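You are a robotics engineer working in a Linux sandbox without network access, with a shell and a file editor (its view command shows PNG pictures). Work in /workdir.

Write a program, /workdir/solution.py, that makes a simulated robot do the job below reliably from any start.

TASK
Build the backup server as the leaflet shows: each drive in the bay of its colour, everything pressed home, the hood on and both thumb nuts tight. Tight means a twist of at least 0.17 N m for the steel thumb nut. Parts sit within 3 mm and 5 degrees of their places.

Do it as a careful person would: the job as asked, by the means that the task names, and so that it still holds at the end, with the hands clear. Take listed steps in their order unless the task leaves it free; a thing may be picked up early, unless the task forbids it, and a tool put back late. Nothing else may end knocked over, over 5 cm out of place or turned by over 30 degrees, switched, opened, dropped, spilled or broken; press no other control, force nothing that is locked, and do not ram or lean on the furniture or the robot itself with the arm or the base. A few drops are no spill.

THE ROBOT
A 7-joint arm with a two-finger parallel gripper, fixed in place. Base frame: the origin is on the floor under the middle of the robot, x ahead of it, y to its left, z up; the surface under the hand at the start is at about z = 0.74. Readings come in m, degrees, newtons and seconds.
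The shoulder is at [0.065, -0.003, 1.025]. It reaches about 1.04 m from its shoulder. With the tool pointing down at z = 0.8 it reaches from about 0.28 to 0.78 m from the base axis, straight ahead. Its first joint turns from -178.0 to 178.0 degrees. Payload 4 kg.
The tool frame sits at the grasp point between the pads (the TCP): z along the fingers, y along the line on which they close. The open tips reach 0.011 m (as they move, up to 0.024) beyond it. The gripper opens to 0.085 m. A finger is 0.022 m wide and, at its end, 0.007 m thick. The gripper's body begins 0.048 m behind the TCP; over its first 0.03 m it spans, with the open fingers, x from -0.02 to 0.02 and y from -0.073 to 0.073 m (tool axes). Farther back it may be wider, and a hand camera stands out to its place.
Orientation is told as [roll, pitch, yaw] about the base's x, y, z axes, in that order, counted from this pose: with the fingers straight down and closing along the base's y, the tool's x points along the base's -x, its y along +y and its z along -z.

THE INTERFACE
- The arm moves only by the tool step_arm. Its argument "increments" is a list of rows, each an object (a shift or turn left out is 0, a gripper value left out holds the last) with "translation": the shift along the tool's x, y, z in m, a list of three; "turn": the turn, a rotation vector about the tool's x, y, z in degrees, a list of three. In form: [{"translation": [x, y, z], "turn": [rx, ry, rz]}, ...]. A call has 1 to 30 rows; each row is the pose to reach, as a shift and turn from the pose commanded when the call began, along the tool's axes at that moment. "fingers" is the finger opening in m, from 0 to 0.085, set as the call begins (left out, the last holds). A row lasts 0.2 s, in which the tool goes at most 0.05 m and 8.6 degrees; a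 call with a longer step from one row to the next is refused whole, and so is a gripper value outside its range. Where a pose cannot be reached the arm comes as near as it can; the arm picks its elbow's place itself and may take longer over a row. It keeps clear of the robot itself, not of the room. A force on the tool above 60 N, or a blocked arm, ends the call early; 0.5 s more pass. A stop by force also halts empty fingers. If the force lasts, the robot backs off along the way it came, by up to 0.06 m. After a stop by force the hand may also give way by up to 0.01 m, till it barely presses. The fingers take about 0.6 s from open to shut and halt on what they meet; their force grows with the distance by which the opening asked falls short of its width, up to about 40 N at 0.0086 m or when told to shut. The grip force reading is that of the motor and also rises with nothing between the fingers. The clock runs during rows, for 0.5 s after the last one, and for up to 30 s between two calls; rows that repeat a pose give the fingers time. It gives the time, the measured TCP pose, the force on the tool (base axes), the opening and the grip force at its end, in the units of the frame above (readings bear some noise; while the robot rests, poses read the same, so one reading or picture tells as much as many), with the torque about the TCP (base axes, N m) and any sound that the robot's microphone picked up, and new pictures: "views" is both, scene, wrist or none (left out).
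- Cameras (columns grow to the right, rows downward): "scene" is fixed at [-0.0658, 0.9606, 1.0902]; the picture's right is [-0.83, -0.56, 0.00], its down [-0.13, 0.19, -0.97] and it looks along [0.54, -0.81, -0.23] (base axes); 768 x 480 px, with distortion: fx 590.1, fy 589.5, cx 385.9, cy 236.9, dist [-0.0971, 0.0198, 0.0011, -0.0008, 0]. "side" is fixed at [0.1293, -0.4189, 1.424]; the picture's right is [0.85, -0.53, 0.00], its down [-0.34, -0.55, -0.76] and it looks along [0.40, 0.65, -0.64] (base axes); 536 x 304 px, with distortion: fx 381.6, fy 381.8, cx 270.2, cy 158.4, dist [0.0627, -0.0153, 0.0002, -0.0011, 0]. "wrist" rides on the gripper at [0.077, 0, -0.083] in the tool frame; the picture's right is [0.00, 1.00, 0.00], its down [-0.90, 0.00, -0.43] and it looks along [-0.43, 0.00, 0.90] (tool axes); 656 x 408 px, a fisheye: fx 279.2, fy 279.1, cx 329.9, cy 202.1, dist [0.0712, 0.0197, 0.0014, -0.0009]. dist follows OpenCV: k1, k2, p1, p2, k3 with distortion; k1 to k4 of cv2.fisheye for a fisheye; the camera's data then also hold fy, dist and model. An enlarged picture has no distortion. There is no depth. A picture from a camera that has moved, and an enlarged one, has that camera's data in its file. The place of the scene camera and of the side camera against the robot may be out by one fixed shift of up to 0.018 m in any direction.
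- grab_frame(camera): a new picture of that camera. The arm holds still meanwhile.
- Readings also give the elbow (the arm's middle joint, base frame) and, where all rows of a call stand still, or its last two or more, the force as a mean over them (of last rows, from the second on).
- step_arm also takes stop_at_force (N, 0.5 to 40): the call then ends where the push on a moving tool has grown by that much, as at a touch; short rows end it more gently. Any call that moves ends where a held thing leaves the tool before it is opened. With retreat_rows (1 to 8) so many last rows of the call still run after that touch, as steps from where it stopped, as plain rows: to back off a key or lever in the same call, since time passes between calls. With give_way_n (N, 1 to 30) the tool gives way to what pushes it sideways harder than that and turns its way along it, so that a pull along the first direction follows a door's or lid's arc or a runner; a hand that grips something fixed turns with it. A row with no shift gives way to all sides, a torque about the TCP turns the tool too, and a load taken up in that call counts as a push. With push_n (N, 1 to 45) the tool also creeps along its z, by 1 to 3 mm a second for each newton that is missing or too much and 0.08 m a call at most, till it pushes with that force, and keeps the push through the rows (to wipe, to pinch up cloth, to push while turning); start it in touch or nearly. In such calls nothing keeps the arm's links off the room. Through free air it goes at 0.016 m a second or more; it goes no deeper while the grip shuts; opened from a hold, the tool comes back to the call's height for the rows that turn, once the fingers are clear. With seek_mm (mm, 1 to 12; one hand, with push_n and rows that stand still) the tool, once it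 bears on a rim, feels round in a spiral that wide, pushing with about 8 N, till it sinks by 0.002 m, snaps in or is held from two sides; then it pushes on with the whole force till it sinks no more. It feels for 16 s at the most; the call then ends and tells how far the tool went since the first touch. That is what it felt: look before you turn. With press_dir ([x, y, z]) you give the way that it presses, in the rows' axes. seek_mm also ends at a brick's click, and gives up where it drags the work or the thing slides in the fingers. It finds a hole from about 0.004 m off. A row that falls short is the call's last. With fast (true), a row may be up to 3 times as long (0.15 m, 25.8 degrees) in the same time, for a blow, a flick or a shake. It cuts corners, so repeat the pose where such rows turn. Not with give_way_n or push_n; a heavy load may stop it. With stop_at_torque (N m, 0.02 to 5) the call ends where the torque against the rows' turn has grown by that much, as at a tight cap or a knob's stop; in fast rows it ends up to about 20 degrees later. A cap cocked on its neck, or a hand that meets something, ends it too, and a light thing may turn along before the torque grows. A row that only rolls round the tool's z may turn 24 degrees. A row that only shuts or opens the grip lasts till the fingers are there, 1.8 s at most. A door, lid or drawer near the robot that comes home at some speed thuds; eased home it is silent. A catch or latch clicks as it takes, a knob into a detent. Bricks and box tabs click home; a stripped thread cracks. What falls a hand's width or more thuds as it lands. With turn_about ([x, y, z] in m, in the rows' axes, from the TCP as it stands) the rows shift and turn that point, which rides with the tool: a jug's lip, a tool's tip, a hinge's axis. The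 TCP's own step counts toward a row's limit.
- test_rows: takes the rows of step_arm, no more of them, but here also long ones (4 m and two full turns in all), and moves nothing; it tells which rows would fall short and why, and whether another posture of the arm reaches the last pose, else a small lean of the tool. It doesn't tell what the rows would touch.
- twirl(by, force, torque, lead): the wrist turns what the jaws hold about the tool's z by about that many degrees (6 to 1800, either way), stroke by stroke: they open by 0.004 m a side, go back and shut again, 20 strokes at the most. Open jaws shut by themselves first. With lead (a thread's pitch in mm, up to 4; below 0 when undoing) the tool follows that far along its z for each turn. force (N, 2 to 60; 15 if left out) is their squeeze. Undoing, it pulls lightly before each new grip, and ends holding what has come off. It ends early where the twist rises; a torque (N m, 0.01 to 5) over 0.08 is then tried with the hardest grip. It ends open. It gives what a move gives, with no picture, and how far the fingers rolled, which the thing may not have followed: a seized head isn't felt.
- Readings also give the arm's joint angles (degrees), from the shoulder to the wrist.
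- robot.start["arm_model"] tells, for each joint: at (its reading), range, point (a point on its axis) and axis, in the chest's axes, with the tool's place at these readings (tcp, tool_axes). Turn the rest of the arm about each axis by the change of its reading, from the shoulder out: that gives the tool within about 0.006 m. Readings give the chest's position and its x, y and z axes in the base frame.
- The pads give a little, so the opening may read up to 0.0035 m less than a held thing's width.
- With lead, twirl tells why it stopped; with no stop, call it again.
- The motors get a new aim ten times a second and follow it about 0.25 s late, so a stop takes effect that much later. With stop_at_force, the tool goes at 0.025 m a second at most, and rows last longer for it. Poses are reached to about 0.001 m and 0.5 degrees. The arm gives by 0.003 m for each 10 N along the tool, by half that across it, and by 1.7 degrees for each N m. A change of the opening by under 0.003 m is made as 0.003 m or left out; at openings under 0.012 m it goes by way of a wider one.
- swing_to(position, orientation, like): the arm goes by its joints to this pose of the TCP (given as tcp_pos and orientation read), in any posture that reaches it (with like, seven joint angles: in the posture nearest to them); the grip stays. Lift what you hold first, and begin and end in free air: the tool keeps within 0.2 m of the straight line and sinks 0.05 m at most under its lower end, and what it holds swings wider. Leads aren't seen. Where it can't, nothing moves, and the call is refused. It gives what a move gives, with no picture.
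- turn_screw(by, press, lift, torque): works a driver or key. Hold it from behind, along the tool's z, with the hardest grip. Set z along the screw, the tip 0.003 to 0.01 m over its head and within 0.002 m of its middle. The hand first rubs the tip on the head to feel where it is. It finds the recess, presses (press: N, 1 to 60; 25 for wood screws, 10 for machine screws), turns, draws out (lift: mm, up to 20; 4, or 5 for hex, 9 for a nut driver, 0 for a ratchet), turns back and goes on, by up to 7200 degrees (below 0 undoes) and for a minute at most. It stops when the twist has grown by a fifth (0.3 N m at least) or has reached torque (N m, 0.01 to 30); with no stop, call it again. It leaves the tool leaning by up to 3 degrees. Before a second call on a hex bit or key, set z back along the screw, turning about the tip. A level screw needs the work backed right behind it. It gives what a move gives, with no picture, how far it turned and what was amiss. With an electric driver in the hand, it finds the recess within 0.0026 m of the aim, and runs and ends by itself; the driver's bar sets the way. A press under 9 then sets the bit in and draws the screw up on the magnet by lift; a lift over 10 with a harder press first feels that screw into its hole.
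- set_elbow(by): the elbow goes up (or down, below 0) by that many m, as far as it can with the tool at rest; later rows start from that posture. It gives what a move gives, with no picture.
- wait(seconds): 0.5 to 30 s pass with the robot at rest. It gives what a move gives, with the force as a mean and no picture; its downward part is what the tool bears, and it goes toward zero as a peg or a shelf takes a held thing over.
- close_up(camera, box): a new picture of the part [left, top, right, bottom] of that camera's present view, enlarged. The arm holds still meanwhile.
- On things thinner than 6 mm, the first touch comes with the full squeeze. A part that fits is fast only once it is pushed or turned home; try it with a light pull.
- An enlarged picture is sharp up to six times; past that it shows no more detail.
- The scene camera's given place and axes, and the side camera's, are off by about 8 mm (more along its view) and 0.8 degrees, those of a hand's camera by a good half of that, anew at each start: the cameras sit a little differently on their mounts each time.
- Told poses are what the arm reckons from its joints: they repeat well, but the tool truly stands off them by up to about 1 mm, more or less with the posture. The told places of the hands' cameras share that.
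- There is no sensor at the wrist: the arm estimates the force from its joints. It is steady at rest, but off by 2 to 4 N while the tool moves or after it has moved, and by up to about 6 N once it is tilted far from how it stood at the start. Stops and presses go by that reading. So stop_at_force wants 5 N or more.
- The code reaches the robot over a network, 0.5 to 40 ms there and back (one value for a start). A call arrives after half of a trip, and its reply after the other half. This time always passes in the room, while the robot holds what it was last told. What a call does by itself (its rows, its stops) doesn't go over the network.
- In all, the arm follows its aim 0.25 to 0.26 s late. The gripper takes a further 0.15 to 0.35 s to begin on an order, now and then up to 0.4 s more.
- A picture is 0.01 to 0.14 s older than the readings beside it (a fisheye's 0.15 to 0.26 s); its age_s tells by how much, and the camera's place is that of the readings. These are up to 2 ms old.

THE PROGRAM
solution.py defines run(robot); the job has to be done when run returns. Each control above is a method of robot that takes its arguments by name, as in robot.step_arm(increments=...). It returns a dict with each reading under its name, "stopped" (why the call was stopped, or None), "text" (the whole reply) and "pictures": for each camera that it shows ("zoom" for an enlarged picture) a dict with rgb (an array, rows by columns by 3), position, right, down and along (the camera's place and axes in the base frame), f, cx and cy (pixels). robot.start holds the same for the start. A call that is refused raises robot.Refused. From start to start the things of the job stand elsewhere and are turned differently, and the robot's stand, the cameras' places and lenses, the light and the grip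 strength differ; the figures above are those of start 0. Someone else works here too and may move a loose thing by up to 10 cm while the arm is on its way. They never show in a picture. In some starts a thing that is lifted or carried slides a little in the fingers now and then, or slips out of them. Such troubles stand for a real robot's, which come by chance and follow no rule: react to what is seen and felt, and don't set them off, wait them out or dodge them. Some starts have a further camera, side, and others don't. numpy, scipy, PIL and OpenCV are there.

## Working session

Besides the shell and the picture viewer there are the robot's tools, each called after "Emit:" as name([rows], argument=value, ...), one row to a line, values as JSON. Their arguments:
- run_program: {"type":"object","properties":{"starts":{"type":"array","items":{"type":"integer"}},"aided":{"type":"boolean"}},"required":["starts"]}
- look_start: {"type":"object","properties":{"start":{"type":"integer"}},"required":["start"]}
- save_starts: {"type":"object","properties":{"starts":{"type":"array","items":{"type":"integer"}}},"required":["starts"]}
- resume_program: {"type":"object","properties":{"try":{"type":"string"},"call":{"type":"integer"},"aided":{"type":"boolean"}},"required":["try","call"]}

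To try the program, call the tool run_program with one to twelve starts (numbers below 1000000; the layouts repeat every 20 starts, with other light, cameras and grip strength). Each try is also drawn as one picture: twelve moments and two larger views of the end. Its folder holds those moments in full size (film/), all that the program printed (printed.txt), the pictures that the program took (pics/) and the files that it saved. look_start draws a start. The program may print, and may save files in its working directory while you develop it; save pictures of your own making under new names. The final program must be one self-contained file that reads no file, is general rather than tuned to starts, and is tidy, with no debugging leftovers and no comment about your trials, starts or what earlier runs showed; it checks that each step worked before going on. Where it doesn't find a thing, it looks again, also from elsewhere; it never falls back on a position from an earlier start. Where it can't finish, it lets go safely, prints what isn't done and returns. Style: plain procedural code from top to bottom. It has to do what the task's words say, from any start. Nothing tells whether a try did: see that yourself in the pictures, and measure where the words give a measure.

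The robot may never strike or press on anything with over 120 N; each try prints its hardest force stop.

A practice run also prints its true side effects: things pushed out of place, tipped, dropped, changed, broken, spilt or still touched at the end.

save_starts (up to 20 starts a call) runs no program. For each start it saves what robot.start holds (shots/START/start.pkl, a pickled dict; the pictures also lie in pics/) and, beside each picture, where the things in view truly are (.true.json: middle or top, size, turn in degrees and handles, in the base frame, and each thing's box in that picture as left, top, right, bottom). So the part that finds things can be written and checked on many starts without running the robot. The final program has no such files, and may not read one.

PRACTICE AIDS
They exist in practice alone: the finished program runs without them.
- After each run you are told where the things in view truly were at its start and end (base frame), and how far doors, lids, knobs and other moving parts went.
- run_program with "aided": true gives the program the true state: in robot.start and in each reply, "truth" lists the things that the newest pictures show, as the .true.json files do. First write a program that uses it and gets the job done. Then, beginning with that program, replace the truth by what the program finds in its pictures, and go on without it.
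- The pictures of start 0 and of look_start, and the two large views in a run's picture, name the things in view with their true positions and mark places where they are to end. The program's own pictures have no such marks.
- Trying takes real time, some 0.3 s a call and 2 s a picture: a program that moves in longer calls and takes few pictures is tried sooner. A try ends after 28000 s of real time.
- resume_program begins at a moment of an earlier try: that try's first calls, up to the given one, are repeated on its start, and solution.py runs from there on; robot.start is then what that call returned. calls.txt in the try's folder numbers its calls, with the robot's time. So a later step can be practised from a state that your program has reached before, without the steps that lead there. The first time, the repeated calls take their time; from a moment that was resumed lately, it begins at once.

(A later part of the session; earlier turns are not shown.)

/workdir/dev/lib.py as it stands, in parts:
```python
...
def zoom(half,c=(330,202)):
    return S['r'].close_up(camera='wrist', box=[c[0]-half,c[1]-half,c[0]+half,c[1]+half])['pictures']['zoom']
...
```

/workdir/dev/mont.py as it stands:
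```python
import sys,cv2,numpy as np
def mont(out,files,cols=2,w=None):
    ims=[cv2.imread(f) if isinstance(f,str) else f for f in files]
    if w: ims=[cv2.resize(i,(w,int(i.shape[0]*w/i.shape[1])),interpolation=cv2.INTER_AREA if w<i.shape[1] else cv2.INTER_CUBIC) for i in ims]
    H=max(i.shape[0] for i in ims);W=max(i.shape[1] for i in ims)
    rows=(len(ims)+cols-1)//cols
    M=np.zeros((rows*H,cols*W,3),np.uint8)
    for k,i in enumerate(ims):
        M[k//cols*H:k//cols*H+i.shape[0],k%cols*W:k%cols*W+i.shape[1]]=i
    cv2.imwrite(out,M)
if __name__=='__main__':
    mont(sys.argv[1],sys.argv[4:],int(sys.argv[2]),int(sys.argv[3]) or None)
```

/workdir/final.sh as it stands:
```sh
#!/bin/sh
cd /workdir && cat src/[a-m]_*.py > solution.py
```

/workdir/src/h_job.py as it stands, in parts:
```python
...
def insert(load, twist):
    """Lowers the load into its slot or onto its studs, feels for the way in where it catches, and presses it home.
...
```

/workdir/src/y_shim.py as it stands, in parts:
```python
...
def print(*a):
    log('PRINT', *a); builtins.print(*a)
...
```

View /workdir/runs/033_start128/film/07_555s.png

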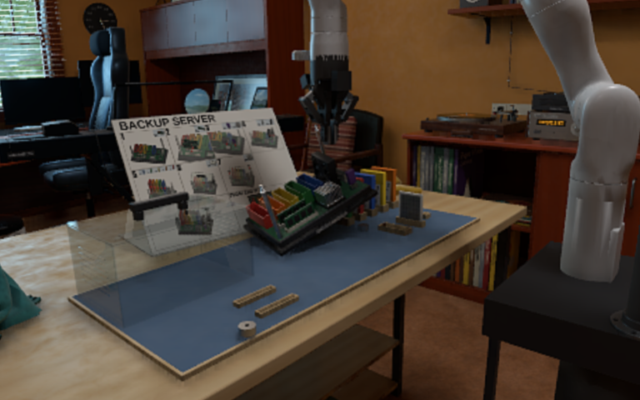

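```bash
cd /workdir && P=runs/033_start128/pics; ls $P | grep png | sed -n 60,80p | tr '\n' ' '; python dev/mont.py v/m.png 3 520 $P/184_zoom.png $P/186_zoom.png $P/190_zoom.png $P/195_zoom.png $P/201_zoom.png $P/217_zoom.png 2>&1 | tail -1
```

```text
259_zoom.png 261_zoom.png 264_zoom.png 266_zoom.png 268_zoom.png 270_zoom.png 272_zoom.png 274_zoom.png 276_zoom.png 278_zoom.png 280_zoom.png 283_zoom.png 285_zoom.png 288_zoom.png 293_zoom.png 297_zoom.png 300_zoom.png 302_zoom.png 304_zoom.png 306_zoom.png 308_zoom.png AttributeError: 'NoneType' object has no attribute 'shape'
```

```bash
cd /workdir && cat > dev/pics.py <<'E'
import sys,glob,os
sys.path.insert(0,'/workdir/dev')
from mont import mont
run=sys.argv[1]; want=[int(a) for a in sys.argv[3:]]
calls=[int(l.split()[0]) for l in open('runs/'+run+'/calls.txt') if 'close_up' in l]
fs=sorted(glob.glob('runs/'+run+'/pics/*zoom.png'),key=lambda f:int(os.path.basename(f).split('_')[0]))
d=dict(zip(calls,fs)); print([d[c] for c in want])
mont('v/m.png',[d[c] for c in want],3,int(sys.argv[2]))
E
python dev/pics.py 033_start128 500 184 186 190 195 201 217
```

```text
['runs/033_start128/pics/216_zoom.png', 'runs/033_start128/pics/218_zoom.png', 'runs/033_start128/pics/223_zoom.png', 'runs/033_start128/pics/228_zoom.png', 'runs/033_start128/pics/235_zoom.png', 'runs/033_start128/pics/253_zoom.png']
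```

View /workdir/v/m.png

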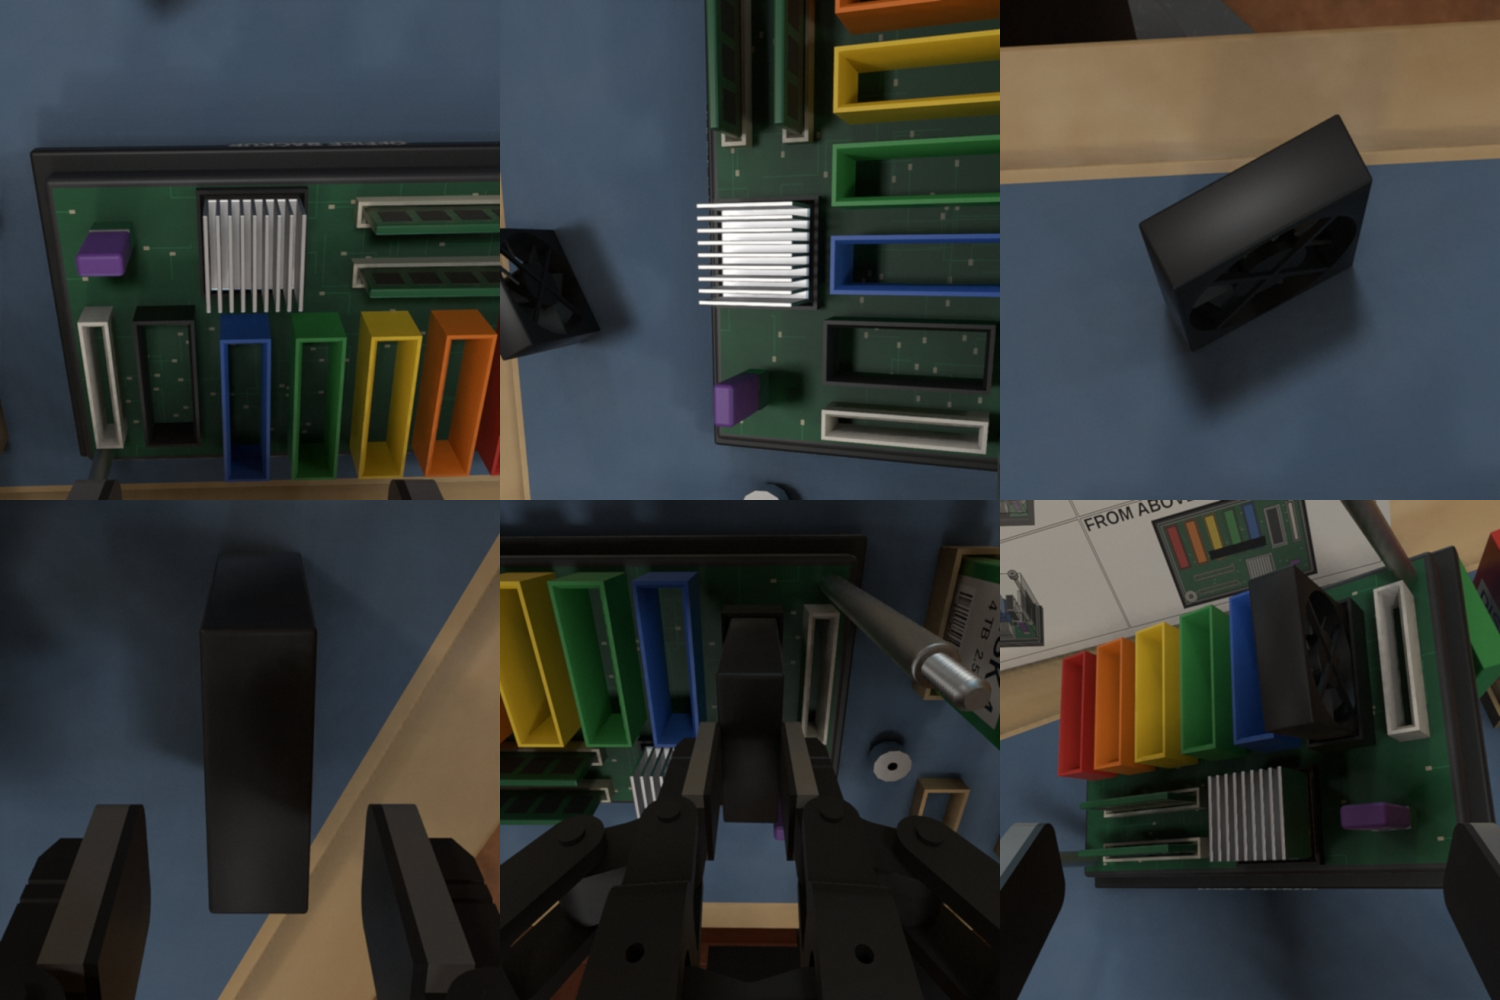

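```bash
cd /workdir && cat > solution.py <<'E'
def run(robot):
    print(robot.start['text'])
    r = robot.grab_frame(camera='scene')
    r = robot.grab_frame(camera='side')
    r = robot.grab_frame(camera='wrist')
    for t in r.get('truth', []):
        if 'base' in t.get('name', '') or 'fan' in t.get('name', ''):
            print(t)
E
```

```text
(no output)
```

Emit:
resume_program(try="033_start128", call=203, aided=true)

```text
start 128: the program ran to its end; ended at 522 s after 3 calls; force stops 0; side effects: bs fan is still touched; picture: runs/034_start128/film.png
truly, at the start (base frame, m): cooling fan middle [0.386, 0.182, 0.778], turned -154.0 degrees; dust filter middle [0.45, -0.035, 0.785], turned -90.0 degrees; clear server hood middle [0.58, 0.513, 0.825], turned -90.0 degrees; memory module middle [0.435, 0.45, 0.763], turned -90.0 degrees; memory module middle [0.385, 0.45, 0.763], turned -90.0 degrees; heat sink middle [0.441, 0.521, 0.764], turned 12.0 degrees; boot stick middle [0.45, -0.105, 0.77], turned -90.0 degrees; red disk drive middle [0.595, 0.003, 0.798], turned -90.0 degrees; orange disk drive middle [0.595, -0.138, 0.798], turned -90.0 degrees; yellow disk drive middle [0.595, -0.091, 0.798], turned -90.0 degrees; green disk drive middle [0.595, 0.05, 0.798], turned -90.0 degrees; blue disk drive middle [0.595, -0.044, 0.798], turned -90.0 degrees; steel thumb nut middle [0.358, 0.532, 0.755], turned -109.0 degrees; steel thumb nut middle [0.506, 0.071, 0.755], turned -42.0 degrees; server base middle [0.56, 0.23, 0.823], turned -90.0 degrees; blue work board middle [0.51, 0.23, 0.753], turned -90.0 degrees
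truly, at the end (base frame, m): cooling fan middle [0.575, 0.161, 0.821], turned -90.0 degrees; dust filter middle [0.45, -0.035, 0.785], turned -90.0 degrees; clear server hood middle [0.58, 0.513, 0.825], turned -90.0 degrees; memory module middle [0.502, 0.282, 0.793], turned -90.0 degrees; memory module middle [0.529, 0.282, 0.793], turned -90.0 degrees; heat sink middle [0.515, 0.2, 0.794], turned -90.0 degrees; boot stick middle [0.51, 0.14, 0.8], turned -90.0 degrees; red disk drive middle [0.595, 0.003, 0.798], turned -90.0 degrees; orange disk drive middle [0.595, -0.138, 0.798], turned -90.0 degrees; yellow disk drive middle [0.595, -0.091, 0.798], turned -90.0 degrees; green disk drive middle [0.595, 0.05, 0.798], turned -90.0 degrees; blue disk drive middle [0.595, -0.044, 0.798], turned -90.0 degrees; steel thumb nut middle [0.358, 0.532, 0.755], turned -109.0 degrees; steel thumb nut middle [0.506, 0.071, 0.755], turned -42.0 degrees; server base middle [0.56, 0.23, 0.823], turned -90.0 degrees; blue work board middle [0.51, 0.23, 0.753], turned -90.0 degrees
clock: 522.1
tcp_pos: [0.5692, 0.1617, 0.8669]
orientation: [0.2, 1.9, 179.8]
contact_force: [5.0, -7.5, 7.5]
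mean force: [0.66, -0.58, 6.84]
torque: [-0.26, -0.14, 0.04]
grip_width: 0.0201
gripper_force: 39.5
joint angles: [24.3, 39.0, 10.7, 85.5, -7.4, 54.5, -12.1]
elbow: [0.3041, 0.104, 1.3509]
joints allow a turn about the tool's z of: [200.0, -240.0]
the tool went since the first touch: [-0.0077, 0.0004, -0.0029]
chest position: [-0.0002, -0.0003, 1.0248]
chest axes: [[1.0, 0.0, 0.0001], [0.0, 1.0, 0.0002], [-0.0001, -0.0002, 1.0]]
{'name': 'cooling fan', 'centre': [0.575, 0.161, 0.821], 'size': [0.02, 0.06, 0.06], 'yaw': -90.0, 'tilt': 9, 'foot_top_z': [0.786, 0.855]}
{'name': 'server base', 'centre': [0.56, 0.23, 0.823], 'size': [0.252, 0.162, 0.15], 'yaw': -90.0, 'tilt': 0, 'foot_top_z': [0.748, 0.898]}
```

Emit:
resume_program(try="033_start128", call=202, aided=true)

```text
start 128: the program ran to its end; ended at 505 s after 3 calls; force stops 0; side effects: bs fan is still touched; picture: runs/035_start128/film.png
truly, at the start (base frame, m): cooling fan middle [0.386, 0.182, 0.778], turned -154.0 degrees; dust filter middle [0.45, -0.035, 0.785], turned -90.0 degrees; clear server hood middle [0.58, 0.513, 0.825], turned -90.0 degrees; memory module middle [0.435, 0.45, 0.763], turned -90.0 degrees; memory module middle [0.385, 0.45, 0.763], turned -90.0 degrees; heat sink middle [0.441, 0.521, 0.764], turned 12.0 degrees; boot stick middle [0.45, -0.105, 0.77], turned -90.0 degrees; red disk drive middle [0.595, 0.003, 0.798], turned -90.0 degrees; orange disk drive middle [0.595, -0.138, 0.798], turned -90.0 degrees; yellow disk drive middle [0.595, -0.091, 0.798], turned -90.0 degrees; green disk drive middle [0.595, 0.05, 0.798], turned -90.0 degrees; blue disk drive middle [0.595, -0.044, 0.798], turned -90.0 degrees; steel thumb nut middle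 [0.358, 0.532, 0.755], turned -109.0 degrees; steel thumb nut middle [0.506, 0.071, 0.755], turned -42.0 degrees; server base middle [0.56, 0.23, 0.823], turned -90.0 degrees; blue work board middle [0.51, 0.23, 0.753], turned -90.0 degrees
truly, at the end (base frame, m): cooling fan middle [0.578, 0.16, 0.823], turned -90.0 degrees; dust filter middle [0.45, -0.035, 0.785], turned -90.0 degrees; clear server hood middle [0.58, 0.513, 0.825], turned -90.0 degrees; memory module middle [0.502, 0.282, 0.793], turned -90.0 degrees; memory module middle [0.529, 0.282, 0.793], turned -90.0 degrees; heat sink middle [0.515, 0.2, 0.794], turned -90.0 degrees; boot stick middle [0.51, 0.14, 0.8], turned -90.0 degrees; red disk drive middle [0.595, 0.003, 0.798], turned -90.0 degrees; orange disk drive middle [0.595, -0.138, 0.798], turned -90.0 degrees; yellow disk drive middle [0.595, -0.091, 0.798], turned -90.0 degrees; green disk drive middle [0.595, 0.05, 0.798], turned -90.0 degrees; blue disk drive middle [0.595, -0.044, 0.798], turned -90.0 degrees; steel thumb nut middle [0.358, 0.532, 0.755], turned -109.0 degrees; steel thumb nut middle [0.506, 0.071, 0.755], turned -42.0 degrees; server base middle [0.56, 0.23, 0.823], turned -90.0 degrees; blue work board middle [0.51, 0.23, 0.753], turned -90.0 degrees
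clock: 505.0
tcp_pos: [0.5768, 0.1609, 0.8698]
orientation: [-0.3, 0.1, 179.9]
contact_force: [1.1, 0.0, 0.5]
torque: [0.27, 0.11, 0.06]
grip_width: 0.0201
gripper_force: 39.6
joint angles: [23.1, 40.5, 10.7, 81.7, -8.4, 58.4, -10.7]
elbow: [0.3141, 0.1029, 1.3439]
joints allow a turn about the tool's z of: [200.0, -230.0]
chest position: [-0.0001, -0.0001, 1.0248]
chest axes: [[1.0, 0.0, 0.0], [0.0, 1.0, 0.0], [0.0, 0.0, 1.0]]
stopped in row 2: the force on the tool changed by as much as was asked; the commanded pose now lies on the row's line, as far along as the tool got
{'name': 'cooling fan', 'centre': [0.578, 0.16, 0.823], 'size': [0.02, 0.06, 0.06], 'yaw': -90.0, 'tilt': 2, 'foot_top_z': [0.792, 0.854]}
{'name': 'server base', 'centre': [0.56, 0.23, 0.823], 'size': [0.252, 0.162, 0.15], 'yaw': -90.0, 'tilt': 0, 'foot_top_z': [0.748, 0.898]}
```

Emit:
resume_program(try="033_start128", call=206, aided=true)

```text
start 128: the program ran to its end; ended at 527 s after 3 calls; force stops 0; side effects: bs fan is still touched; picture: runs/036_start128/film.png
truly, at the start (base frame, m): cooling fan middle [0.386, 0.182, 0.778], turned -154.0 degrees; dust filter middle [0.45, -0.035, 0.785], turned -90.0 degrees; clear server hood middle [0.58, 0.513, 0.825], turned -90.0 degrees; memory module middle [0.435, 0.45, 0.763], turned -90.0 degrees; memory module middle [0.385, 0.45, 0.763], turned -90.0 degrees; heat sink middle [0.441, 0.521, 0.764], turned 12.0 degrees; boot stick middle [0.45, -0.105, 0.77], turned -90.0 degrees; red disk drive middle [0.595, 0.003, 0.798], turned -90.0 degrees; orange disk drive middle [0.595, -0.138, 0.798], turned -90.0 degrees; yellow disk drive middle [0.595, -0.091, 0.798], turned -90.0 degrees; green disk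 drive middle [0.595, 0.05, 0.798], turned -90.0 degrees; blue disk drive middle [0.595, -0.044, 0.798], turned -90.0 degrees; steel thumb nut middle [0.358, 0.532, 0.755], turned -109.0 degrees; steel thumb nut middle [0.506, 0.071, 0.755], turned -42.0 degrees; server base middle [0.56, 0.23, 0.823], turned -90.0 degrees; blue work board middle [0.51, 0.23, 0.753], turned -90.0 degrees
truly, at the end (base frame, m): cooling fan middle [0.572, 0.161, 0.824], turned -90.0 degrees; dust filter middle [0.45, -0.035, 0.785], turned -90.0 degrees; clear server hood middle [0.58, 0.513, 0.825], turned -90.0 degrees; memory module middle [0.501, 0.284, 0.795], turned -90.0 degrees; memory module middle [0.528, 0.284, 0.795], turned -91.0 degrees; heat sink middle [0.513, 0.202, 0.8], turned -91.0 degrees; boot stick middle [0.507, 0.143, 0.809], turned -91.0 degrees; red disk drive middle [0.595, 0.003, 0.798], turned -90.0 degrees; orange disk drive middle [0.595, -0.138, 0.798], turned -90.0 degrees; yellow disk drive middle [0.595, -0.091, 0.798], turned -90.0 degrees; green disk drive middle [0.595, 0.05, 0.798], turned -90.0 degrees; blue disk drive middle [0.595, -0.044, 0.798], turned -90.0 degrees; steel thumb nut middle [0.358, 0.532, 0.755], turned -109.0 degrees; steel thumb nut middle [0.506, 0.071, 0.755], turned -42.0 degrees; server base middle [0.559, 0.233, 0.828], turned -91.0 degrees; blue work board middle [0.51, 0.23, 0.753], turned -90.0 degrees
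clock: 527.5
tcp_pos: [0.5674, 0.1603, 0.8699]
orientation: [-2.0, 0.9, 179.8]
contact_force: [-0.7, -0.8, -10.6]
torque: [-0.02, -0.11, -0.18]
grip_width: 0.0201
gripper_force: 39.6
joint angles: [21.9, 38.6, 9.2, 85.4, -9.0, 55.3, -10.0]
elbow: [0.3061, 0.0929, 1.3529]
joints allow a turn about the tool's z of: [200.0, -230.0]
chest position: [0.0001, -0.0001, 1.0248]
chest axes: [[1.0, 0.0, -0.0002], [0.0, 1.0, 0.0], [0.0002, 0.0, 1.0]]
{'name': 'cooling fan', 'centre': [0.572, 0.161, 0.824], 'size': [0.02, 0.06, 0.06], 'yaw': -90.0, 'tilt': 8, 'foot_top_z': [0.789, 0.858]}
{'name': 'server base', 'centre': [0.559, 0.233, 0.828], 'size': [0.252, 0.162, 0.15], 'yaw': -91.0, 'tilt': 2, 'foot_top_z': [0.747, 0.908]}
```

Emit:
resume_program(try="033_start128", call=212, aided=true)

```text
start 128: the program ran to its end; ended at 552 s after 3 calls; force stops 0; side effects: bs fan is still touched; picture: runs/037_start128/film.png
truly, at the start (base frame, m): cooling fan middle [0.386, 0.182, 0.778], turned -154.0 degrees; dust filter middle [0.45, -0.035, 0.785], turned -90.0 degrees; clear server hood middle [0.58, 0.513, 0.825], turned -90.0 degrees; memory module middle [0.435, 0.45, 0.763], turned -90.0 degrees; memory module middle [0.385, 0.45, 0.763], turned -90.0 degrees; heat sink middle [0.441, 0.521, 0.764], turned 12.0 degrees; boot stick middle [0.45, -0.105, 0.77], turned -90.0 degrees; red disk drive middle [0.595, 0.003, 0.798], turned -90.0 degrees; orange disk drive middle [0.595, -0.138, 0.798], turned -90.0 degrees; yellow disk drive middle [0.595, -0.091, 0.798], turned -90.0 degrees; green disk drive middle [0.595, 0.05, 0.798], turned -90.0 degrees; blue disk drive middle [0.595, -0.044, 0.798], turned -90.0 degrees; steel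 thumb nut middle [0.358, 0.532, 0.755], turned -109.0 degrees; steel thumb nut middle [0.506, 0.071, 0.755], turned -42.0 degrees; server base middle [0.56, 0.23, 0.823], turned -90.0 degrees; blue work board middle [0.51, 0.23, 0.753], turned -90.0 degrees
truly, at the end (base frame, m): cooling fan middle [0.571, 0.155, 0.829], turned -91.0 degrees; dust filter middle [0.45, -0.035, 0.785], turned -90.0 degrees; clear server hood middle [0.58, 0.513, 0.825], turned -90.0 degrees; memory module middle [0.502, 0.278, 0.797], turned -91.0 degrees; memory module middle [0.529, 0.277, 0.797], turned -92.0 degrees; heat sink middle [0.513, 0.196, 0.803], turned -92.0 degrees; boot stick middle [0.506, 0.137, 0.813], turned -92.0 degrees; red disk drive middle [0.595, 0.003, 0.798], turned -90.0 degrees; orange disk drive middle [0.595, -0.138, 0.798], turned -90.0 degrees; yellow disk drive middle [0.595, -0.091, 0.798], turned -90.0 degrees; green disk drive middle [0.595, 0.05, 0.798], turned -90.0 degrees; blue disk drive middle [0.595, -0.044, 0.798], turned -90.0 degrees; steel thumb nut middle [0.358, 0.532, 0.755], turned -109.0 degrees; steel thumb nut middle [0.506, 0.071, 0.755], turned -42.0 degrees; server base middle [0.559, 0.226, 0.83], turned -92.0 degrees; blue work board middle [0.51, 0.23, 0.753], turned -90.0 degrees
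clock: 552.2
tcp_pos: [0.5674, 0.1549, 0.876]
orientation: [-0.9, -0.1, 179.1]
contact_force: [-1.2, 1.9, -10.7]
torque: [0.16, 0.24, 0.01]
grip_width: 0.0201
gripper_force: 39.6
joint angles: [21.8, 38.7, 9.2, 83.7, -7.8, 58.0, -11.3]
elbow: [0.3071, 0.0929, 1.3529]
joints allow a turn about the tool's z of: [200.0, -240.0]
chest position: [-0.0, -0.0, 1.0248]
chest axes: [[1.0, 0.0, -0.0001], [0.0, 1.0, -0.0001], [0.0001, 0.0001, 1.0]]
{'name': 'cooling fan', 'centre': [0.571, 0.155, 0.829], 'size': [0.02, 0.06, 0.06], 'yaw': -91.0, 'tilt': 8, 'foot_top_z': [0.796, 0.863]}
{'name': 'server base', 'centre': [0.559, 0.226, 0.83], 'size': [0.252, 0.162, 0.15], 'yaw': -92.0, 'tilt': 4, 'foot_top_z': [0.747, 0.913]}
```

```bash
cd /workdir && ./final.sh; cat src/y_shim.py; cat dev/L.sh; cat dev/sum.py; ls runs | tr '\n' ' '; du -sh runs; df -h . | tail -1
```

```text
# ---- development shim
import builtins, pickle, time, traceback, sys
_log = open('log.txt', 'a')
_t0 = time.time()
DEV = dict(calls=0, truth={}, views=[], last=None)
np.set_printoptions(suppress=True, linewidth=250, precision=1)
def log(*a):
    builtins.print('[%d %.0fs]' % (DEV['calls'], time.time() - _t0), *a, file=_log, flush=True)
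def print(*a):
    log('PRINT', *a); builtins.print(*a)
_KNOWN = ('clock','tcp_pos','orientation','contact_force','torque','grip_width','gripper_force','joint angles','elbow','chest','joints allow','mean force','stopped','stops so')
def _f(T):
    if T is None: return 'None'
    t, y = tilt_and_yaw(T[:3, :3] if T[2, 2] > -.3 else T[:3, :3] @ TOOL_DOWN); return '%s y%.1f t%s' % (T[:3, 3] * 1000, y, t[:2])
class Spy:
    def __init__(self, robot):
        self._r = robot; self.Refused = robot.Refused; self.start = robot.start
        DEV['truth0'] = robot.start.get('truth')
    def __getattr__(self, name):
        f = getattr(self._r, name)
        def call(**kw):
            r = f(**kw); DEV['calls'] += 1
            if r.get('truth') is not None and (r.get('pictures') or name == 'close_up'): DEV['last'] = r['truth']
            if 'tcp_pos' in r and name != 'close_up':
                o = ' '.join('%s=%s' % (k[:7], round(float(v), 4) if k != 'increments' else len(v)) for k, v in kw.items() if k not in ('like', 'position', 'orientation', 'press_dir', 'views'))
                log('  ', name[:5], o, 't%.0f' % r['clock'], np.array(r['tcp_pos']) * 1000, r['orientation'], 'F', r['contact_force'], 'w%.1f' % (r['grip_width'] * 1000), 'J', np.round(r['joint angles']).astype(int).tolist(),
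                    (r['stopped'] or '')[:70], [l[:160] for l in r['text'].split('\n') if l and not l.startswith(_KNOWN)] or '')
            return r
        return call
_snapshot = snapshot
def _state():
    return pickle.loads(pickle.dumps({k: x for k, x in world.items() if k not in ('robot', 'reading', 'lens')}))
def snapshot(*a, **k):
    v = _snapshot(*a, **k)
    v['call'] = DEV['calls']; v['truth'] = DEV['last']
    fr = sys._getframe(1); tag = []
    while fr and len(tag) < 4:
        tag.append(fr.f_code.co_name); fr = fr.f_back
    DEV['views'].append(dict({k: x for k, x in v.items() if k != 'rgb'}, tag=tag, args=a, state=_state()))
    log('   PIC', len(DEV['views']) - 1, tag[:3])
    return v
_NAMES = {'fan': 'cooling fan', 'filter': 'dust filter', 'hood': 'clear server hood', 'memory': 'memory module', 'sink': 'heat sink', 'stick': 'boot stick', 'nut': 'steel thumb nut'}
def _true(name, T):
    if T is None or not DEV['last']: return ''
    k = 'base' if name == 'base' else world['parts'][name]['kind']
    ts = [t for t in DEV['last'] if t['name'] == _NAMES.get(k, 'server base' if k == 'base' else name.replace(' ', ' disk '))]
    if not ts: return 'TRUE unseen'
    p = carry(T, (0, 0, {'hood': -.0705, 'base': .075}.get(k, 0)))
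    t = min(ts, key=lambda t: np.linalg.norm(p - t['centre']))
    return 'ERR %s dyaw %.1f tilt %.0f/%s' % ((p - t['centre']) * 1000, (tilt_and_yaw(T[:3, :3])[1] - t['yaw']) % 180 - 90, angle(T[:3, 2], UP), t['tilt'])
def _wrap(fn, show):
    g = globals()[fn]
    def w(*a, **k):
        t = time.process_time(); r = g(*a, **k)
        log(fn.upper(), show(a, r), '(%.0fs)' % (time.process_time() - t) if time.process_time() - t > 3 else ''); return r
    globals()[fn] = w
_wrap('recognise', lambda a, r: '%s %.2f %s %s' % (a[1], r[1], _f(r[0]), _true(a[1], r[0])))
_wrap('closest_fit', lambda a, r: ' . %s n%d %.2f %s' % (a[1], len(a[2]), r[1], _true(a[1], r[0])))
_wrap('follow_base', lambda a, r: '%s %s' % (_f(r), _true('base', r)))
_wrap('take_stock', lambda a, r: ' '.join('%s:%s' % (n[:6], None if p['pose'] is None else (p['pose'][:2, 3] * 1000).astype(int)) for n, p in world['parts'].items() if not p['home']) + ' stands %d' % len(world['stands']))
_wrap('find_base', lambda a, r: '%s %s %s' % (r, _f(world['base']), world['mount_error'] * [1e3, 1e3, 1e3, 1, 1, 1]))
_wrap('still_there', lambda a, r: '%s %s %s' % (a[0], r, _true(a[0], world['parts'][a[0]]['pose'])))
_wrap('pick_up', lambda a, r: '%s %s' % (a[0], 'FAILED' if r is None else 'ok'))
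_wrap('press_on_top', lambda a, r: '%s %s' % (a[0], world['parts'][a[0]]['fast']))
_wrap('check_seat', lambda a, r: '%s %s %s' % (a[0], r, '' if not r else 'h %.1f %s' % (height_in_seat(a[0]) * 1e3, _true(a[0], world['parts'][a[0]]['pose']))))
_wrap('tighten', lambda a, r: '%s %s' % (a[0], world['parts'][a[0]]['fast']))
_wrap('bring_over_seat', lambda a, r: '%s %s %s' % (a[0][0], r or 'FAILED', _true(a[0][0], world['tool'] @ a[0][1])))
_wrap('set_down', lambda a, r: '%s %s' % (a[0][0], r or 'FAILED'))
_wrap('insert', lambda a, r: '%s %s fast %s %s' % (a[0][0], r or 'FAILED', world['parts'][a[0][0]]['fast'], (world['tool'] @ a[0][1] - seat_of(a[0][0]))[:3, 3] * 1000))
_plan_move = plan_move
def plan_move(name, frame, detours=3, least=0.0005):
    t = time.process_time(); r = _plan_move(name, frame, detours, least)
    if detours == 3: log('PLAN', name, r and ('cost %.1f' % r[0][0], _f(frame @ r[0][1]), 'w %.0f open %.0f' % (r[0][2] * 1e3, r[1] * 1e3), 'twist %.0f' % np.linalg.norm(turn_vector(r[2])), _f(r[3])), '%.0fs' % (time.process_time() - t))
    return r
_install = install
def install(name):
    log('=== INSTALL', name); DEV.setdefault('marks', {})[name] = (DEV['calls'], _state())
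    r = _install(name); log('=== DONE' if r else '=== FAILED', name)
    _save(); return r
def _save(): pickle.dump(dict(views=DEV['views'], truth0=DEV['truth0'], marks=DEV.get('marks')), open('views.pkl', 'wb'))
_run = run
def run(robot):
    try:
        _run(Spy(robot))
    except Exception:
        log(traceback.format_exc()); raise
    finally:
        _save()
    log('END')
L () 
{ 
    awk -F'[][ ]' -v a=$2 -v b=$3 '$2>=a && $2<=b' runs/$1/log.txt | grep -v "PIC \|CLOSEST" | sed 's/step_ increme=//; s/ [0-9]*s\]/]/; s/stopped in row/row/; s/the force on the tool changed by as much as was.*/touch/' | cut -c1-${4:-210}
}
import re,sys,glob
for f in sys.argv[1:]:
    print('##',f)
    for block in open(f+'/log.txt').read().split('=== INSTALL ')[1:]:
        name=block.split('\n')[0]; out=[]
        for l in block.split('\n'):
            m=re.match(r'\[(\d+) \d+s\] (.*)',l)
            if not m: continue
            c,t=m.groups()
            if t.startswith('=== DROPPED'): out=['DROP@%s %s'%(c,'src' if 'source' in t else 'seat')]
            elif 'left the tool' in t: out.append('SLIP@'+c)
            elif t.startswith('RECOGNISE'):
                s=re.search(r' (\d\.\d\d) ',t).group(1); e=re.search(r'ERR \[(.*?)\].*tilt (\S+)',t)
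                d=sum(float(x)**2 for x in e.group(1).split())**.5 if e else -1
                out.append('R%s/%.0f%s'%(s[1:] if s[0]=='0' else '1.',d,'' if not e or e.group(2)=='0/0' or d>8 else '('+e.group(2)+')'))
            elif t.startswith('PLAN'): out.append('noplan' if ' None ' in t[:len(name)+12] else 'P'+re.search(r"'w (\d+)",t).group(1)+('' if "'None')" in t else 'via'))
            elif t.startswith('TAKE_STOCK'): out.append('S')
            elif t.startswith('STILL_THERE') and 'False' in t: out.append('!still')
            elif t.startswith('PICK_UP') and 'FAILED' in t: out.append('!pick@'+c)
            elif t.startswith(('BRING','SET_DOWN')) and 'FAILED' in t: out.append('!'+t[:5].lower()+'@'+c)
            elif t.startswith('INSERT'): out.append('!ins@'+c if 'FAILED' in t else 'I*' if 'fast True' in t else 'I')
            elif t.startswith('PRESS_ON'): out.append('press'+'*'*('True' in t))
            elif t.startswith('TIGHTEN'): out.append('T' if 'True' in t else '!T')
            elif t.startswith('CHECK_SEAT') and 'True' in t:
                e=re.search(r'h (\S+) ERR \[(.*?)\].*tilt (\S+)',t)
                if e: out.append('h%s%s'%(e.group(1),'' if sum(float(x)**2 for x in e.group(2).split())<6 and float(e.group(3).split('/')[1])<4 else '[%s|%s]'%(','.join('%.0f'%float(x) for x in e.group(2).split()),e.group(3))))
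            elif t.startswith('=== FAILED'): out.append('FAILED@'+c)
            elif 'above 60' in t or 'blocked' in t or re.search(r'force.* \d+ ?N',t): out.append('FORCE@'+c)
        s=' '.join(out)
        if not re.fullmatch(r'R\S+ P\d+ I\*? (h\S+ )?(T )?h-?[01]\.\d',s): print(' ',name[:8]+':',s[:420])
002_start0 003_start0 004_start0 005_start16 006_start0 007_start0 008_start0 009_start0 010_start0 011_start0 012_start0 013_start0 014_start0 015_start0 016_start1 016_start9 017_start23 017_start24 017_start25 017_start26 017_start29 017_start30 017_start31 017_start34 017_start36 017_start37 018_start0 018_start21 018_start43 018_start44 019_start0 019_start1 019_start2 019_start3 019_start4 019_start5 020_start11 020_start15 020_start16 020_start19 020_start6 020_start9 021_start9 022_start47 022_start48 022_start52 022_start53 023_start70 024_start67 024_start68 024_start69 024_start71 024_start72 024_start73 024_start74 024_start76 025_start81 025_start83 025_start86 025_start87 025_start89 025_start97 025_start98 025_start99 026_start89 027_start100 027_start102 027_start104 027_start105 027_start108 027_start109 027_start111 027_start113 027_start114 027_start115 028_start100 028_start105 028_start109 028_start111 029_start111 030_start100 031_start100 032_start0 032_start15 032_start19 032_start2 032_start21 032_start3 032_start4 032_start6 033_start120 033_start121 033_start122 033_start123 033_start124 033_start125 033_start126 033_start127 033_start128 033_start129 034_start128 035_start128 036_start128 037_start128 6.7G	runs
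/dev/vda        252G  8.2G   73G  11% /
```

```bash
cd /workdir && . dev/L.sh; L 032_start4 392 412 200; cat dev/off.py dev/r1.py
```

```text
[393]    13 fingers=0.085 t974 [373.  102.3 962.6] [-19.1, -1.8, -116.3] F [-1.6, 0.8, -1.0] w85.3 J [2, 21, -9, 101, -7, 75, 55]  
[394] RECOGNISE fan 0.95 [332.2 186.2 755.9] y142.1 t[-74.3  39.3] ERR [ 0.2  0.2 -0.1] dyaw 52.1 tilt 84/99 
[394] PLAN fan ('cost 1.9', '[341.2 205.7 769.1] y-122.4 t[-38.3  11.6]', 'w 60 open 74', 'twist 0', 'None') 1s
[395]    2 fingers=0.074 t979 [373.  102.3 962.6] [-19.0, -1.8, -116.3] F [-1.6, 0.7, -1.0] w74.5 J [2, 21, -9, 101, -7, 75, 55]  
[396]    9 t981 [332.8 211.3 959.4] [12.7, -38.2, -126.8] F [0.2, -0.9, -0.9] w74.5 J [46, 37, -8, 85, 17, 97, 0]  
[397]    5 stop_at=12.0 t988 [333.2 209.5 821.1] [12.6, -38.2, -126.7] F [-0.5, 0.9, 1.0] w74.5 J [46, 50, -7, 91, 19, 79, -5]  
[398] STILL_THERE fan True ERR [ 0.2  0.2 -0.1] dyaw 52.1 tilt 84/99 
[399]    4 stop_at=9.0 t991 [341.3 206.2 769.5] [12.6, -38.2, -126.8] F [-0.5, 0.9, 1.5] w74.5 J [46, 55, -6, 91, 20, 74, -6]  
[400]    2 fingers=0.0 t993 [341.3 206.3 769.8] [12.5, -38.2, -126.7] F [-0.5, 1.1, 1.2] w60.0 J [46, 55, -6, 91, 20, 74, -6]  
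[401]    4 stop_at=20.0 t994 [340.9 206.1 799.3] [12.5, -38.2, -126.7] F [-0.3, 0.7, -1.7] w60.0 J [46, 52, -6, 91, 19, 77, -5]  
[401] PICK_UP fan ok 
[402]    27 t1000 [578.3 221.7 984.8] [-0.1, 45.1, 89.7] F [-1.2, 0.1, -1.2] w60.0 J [49, 62, 36, 35, 10, 110, -114]  
[403]    5 stop_at=12.0 t1006 [577.3 221.  861.6] [0.1, 45.2, 89.9] F [-1.4, 1.1, 1.0] w60.0 J [51, 69, 34, 45, 7, 96, -121]  
[404] FOLLOW_BASE None  
[404] BRING_OVER_SEAT fan True ERR [0.2 0.4 0.3] dyaw -0.2 tilt 0/90 
[405]    2 stop_at=12.0 t1007 [577.5 222.3 854.6] [-0.2, 44.7, 89.7] F [-0.8, 0.8, 0.4] w60.0 J [51, 69, 34, 46, 6, 95, -121]  
[406]    7 stop_at=7.0 t1009 [578.1 221.1 832.2] [0.2, 45.1, 89.9] F [-0.5, 0.4, 1.5] w60.0 J [51, 71, 33, 46, 6, 94, -122]  
[407]    10 push_n=18.0 give_wa=2.0 t1012 [578.2 222.7 831.4] [0.5, 47.0, 90.1] F [-2.6, 1.2, 16.3] w60.0 J [51, 73, 34, 43, 6, 96, -122]  
[408]    10 push_n=40.0 give_wa=2.0 t1014 [578.1 223.1 829.6] [0.6, 50.0, 89.7] F [0.0, -0.1, 38.7] w60.0 J [50, 76, 34, 38, 7, 100, -122]  
[409]    6 push_n=2.0 give_wa=2.0 t1016 [578.1 222.3 830.1] [1.3, 49.5, 89.6] F [1.7, 1.0, 2.3] w60.0 J [50, 75, 34, 38, 7, 100, -122]  
[409] INSERT fan True fast True [-0.4 -1.1 -0.3] 
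[410]    2 fingers=0.066 t1017 [576.7 221.4 828.3] [2.0, 49.3, 89.7] F [0.2, 0.0, -1.4] w65.5 J [50, 76, 34, 38, 6, 101, -122]  
[411]    4 stop_at=12.0 t1019 [578.  221.2 868.1] [2.0, 49.2, 89.7] F [0.5, -0.8, -0.7] w65.5 J [50, 73, 35, 37, 8, 104, -120]  
[412]    20 t1024 [ 570.4  215.6 1025.1] [1.1, 49.1, 89.7] F [-0.4, 1.1, 0.1] w65.5 J [50, 64, 44, 28, 7, 117, -108]  ['out of reach, approached as far as the arm can: row 11 (row 11: joint 6 at its e
import glob,pickle,json,cv2,numpy as np,time,sys,os
for f in sorted(glob.glob('/workdir/src/[a-m]_*.py')): exec(compile(open(f).read(),f,'exec'))
sys.path.insert(0,'/workdir/dev')
from mont import mont
def load(run,rgb=True):
    d=pickle.load(open(run+'/views.pkl','rb')); V=d['views']
    fs=sorted(glob.glob(run+'/pics/*zoom.png'),key=lambda f:int(os.path.basename(f).split('_')[0]))
    fs=fs[-len(V):] if len(fs)>len(V) else fs
    for v,f in zip(V,fs):
        v['file']=f
        if rgb: v['rgb']=cv2.imread(f)[:,:,::-1].copy()
    world.clear()
    world.update(mount=d.get('mount'),mount_error=np.zeros(6),base=None,board=None,stands=[],surveys=0,snapped=False,shoulder=np.array([.06,0,1.025]),links=[.4208,.3143,.3095],reach=0.717,opening=.085,
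        reading={'grip_width':.085},parts={name: dict(kind=kind, colour=colour, pose=None, home=False,handled=False,fast=False,looks=0,presses=0,misses=0,refused=[],checked=np.zeros(3)) for name, kind, colour in STEPS})
    return V
def pic(v):
    if 'rgb' not in v: v['rgb']=cv2.imread(v['file'])[:,:,::-1].copy()
    return v
def restore(v):
    for p in v['state']['parts'].values(): p.setdefault('misses',0)
    world.update(pickle.loads(pickle.dumps(v['state']))); world['tool']=v['tool']; world['reading']={'grip_width':v['opening']}
def truths(V):
    T={}
    for v in V:
        for t in v['truth'] or []: T[(t['name'],tuple(t.get('centre',())))]=t
    return list(T.values())
def draw(v,frame,edges,cover=(),col=(0,255,255),im=None,sc=1,all=False):
    if im is None: im=cv2.resize(np.clip(v['rgb'][:,:,::-1]*1.5,0,255).astype(np.uint8),None,fx=sc,fy=sc,interpolation=cv2.INTER_CUBIC)
    e=edges if all else edges[in_sight(v,frame,edges,cover)]
    for a,b in project(v,carry(frame,e[:,:2])):
        cv2.line(im,tuple(((a+.5)*sc*16-8).astype(int)),tuple(((b+.5)*sc*16-8).astype(int)),col,1,cv2.LINE_AA,4)
    return im
def fmt(T):
    t,y=tilt_and_yaw(T[:3,:3]); return '%s yaw %.1f tilt %s'%(np.round(T[:3,3]*1000,1),y,np.round(t[:2],1))
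NAMES={'cooling fan':'fan','dust filter':'filter','clear server hood':'hood','memory module':'memory','heat sink':'sink','boot stick':'stick','steel thumb nut':'nut'}
def kind_of(t): return 'drive' if 'disk drive' in t['name'] else NAMES.get(t['name'])
def tpose(t):
    k=kind_of(t); c=np.array(t['centre'],float)
    if k=='hood': c[2]+=0.0705
    return pose(c,turn(UP*(t['yaw']+90)))
exec(open('/workdir/dev/off.py').read())
def case(run,call):
    V=load(run,False); i=[k for k,v in enumerate(V) if v['call']==call][0]
    views=[pic(V[i-1]),pic(V[i])]; restore(views[1]); return views,V[i]['args'][0]
def sheet(items,f='v/s.png',size=400):
    ims=[cv2.resize(im,(size,size)) for im in items]; n=4
    ims+=[np.zeros_like(ims[0])]*(-len(ims)%n)
    cv2.imwrite(f,np.vstack([np.hstack(ims[k:k+n]) for k in range(0,len(ims),n)]))
def terr(views,name,fr):
    k=world['parts'][name]['kind']; ts=[t for t in views[1]['truth'] if kind_of(t)==k and (k!='drive' or name.split()[0] in t['name'])]
    if not ts: return 'unseen'
    t=min(ts,key=lambda t:np.linalg.norm(fr[:3,3]-t['centre']))
    return 'err %s tilt %.0f/%s yaw %s'%(np.round((fr[:3,3]-t['centre'])*1000,1),angle(fr[:3,2],UP),t['tilt'],t['yaw'])
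if __name__=='__main__':
    ims=[]; out={}
    for a in sys.argv[1:]:
        run,call,name=a.split(':'); views,place=case('runs/'+run,int(call))
        fr,s=recognise(views,name,place); print(a,'%.2f'%s,fmt(inverse(world['base'])@fr),terr(views,name,fr),flush=True)
        out[a]=fr
        ims+=[draw(v,fr,model_of(world['parts'][name]['kind'])[0],known_boxes([name])) for v in views]
    sheet(ims); old=pickle.load(open('v/fits.pkl','rb')) if os.path.exists('v/fits.pkl') else {}; old.update(out); pickle.dump(old,open('v/fits.pkl','wb'))
```

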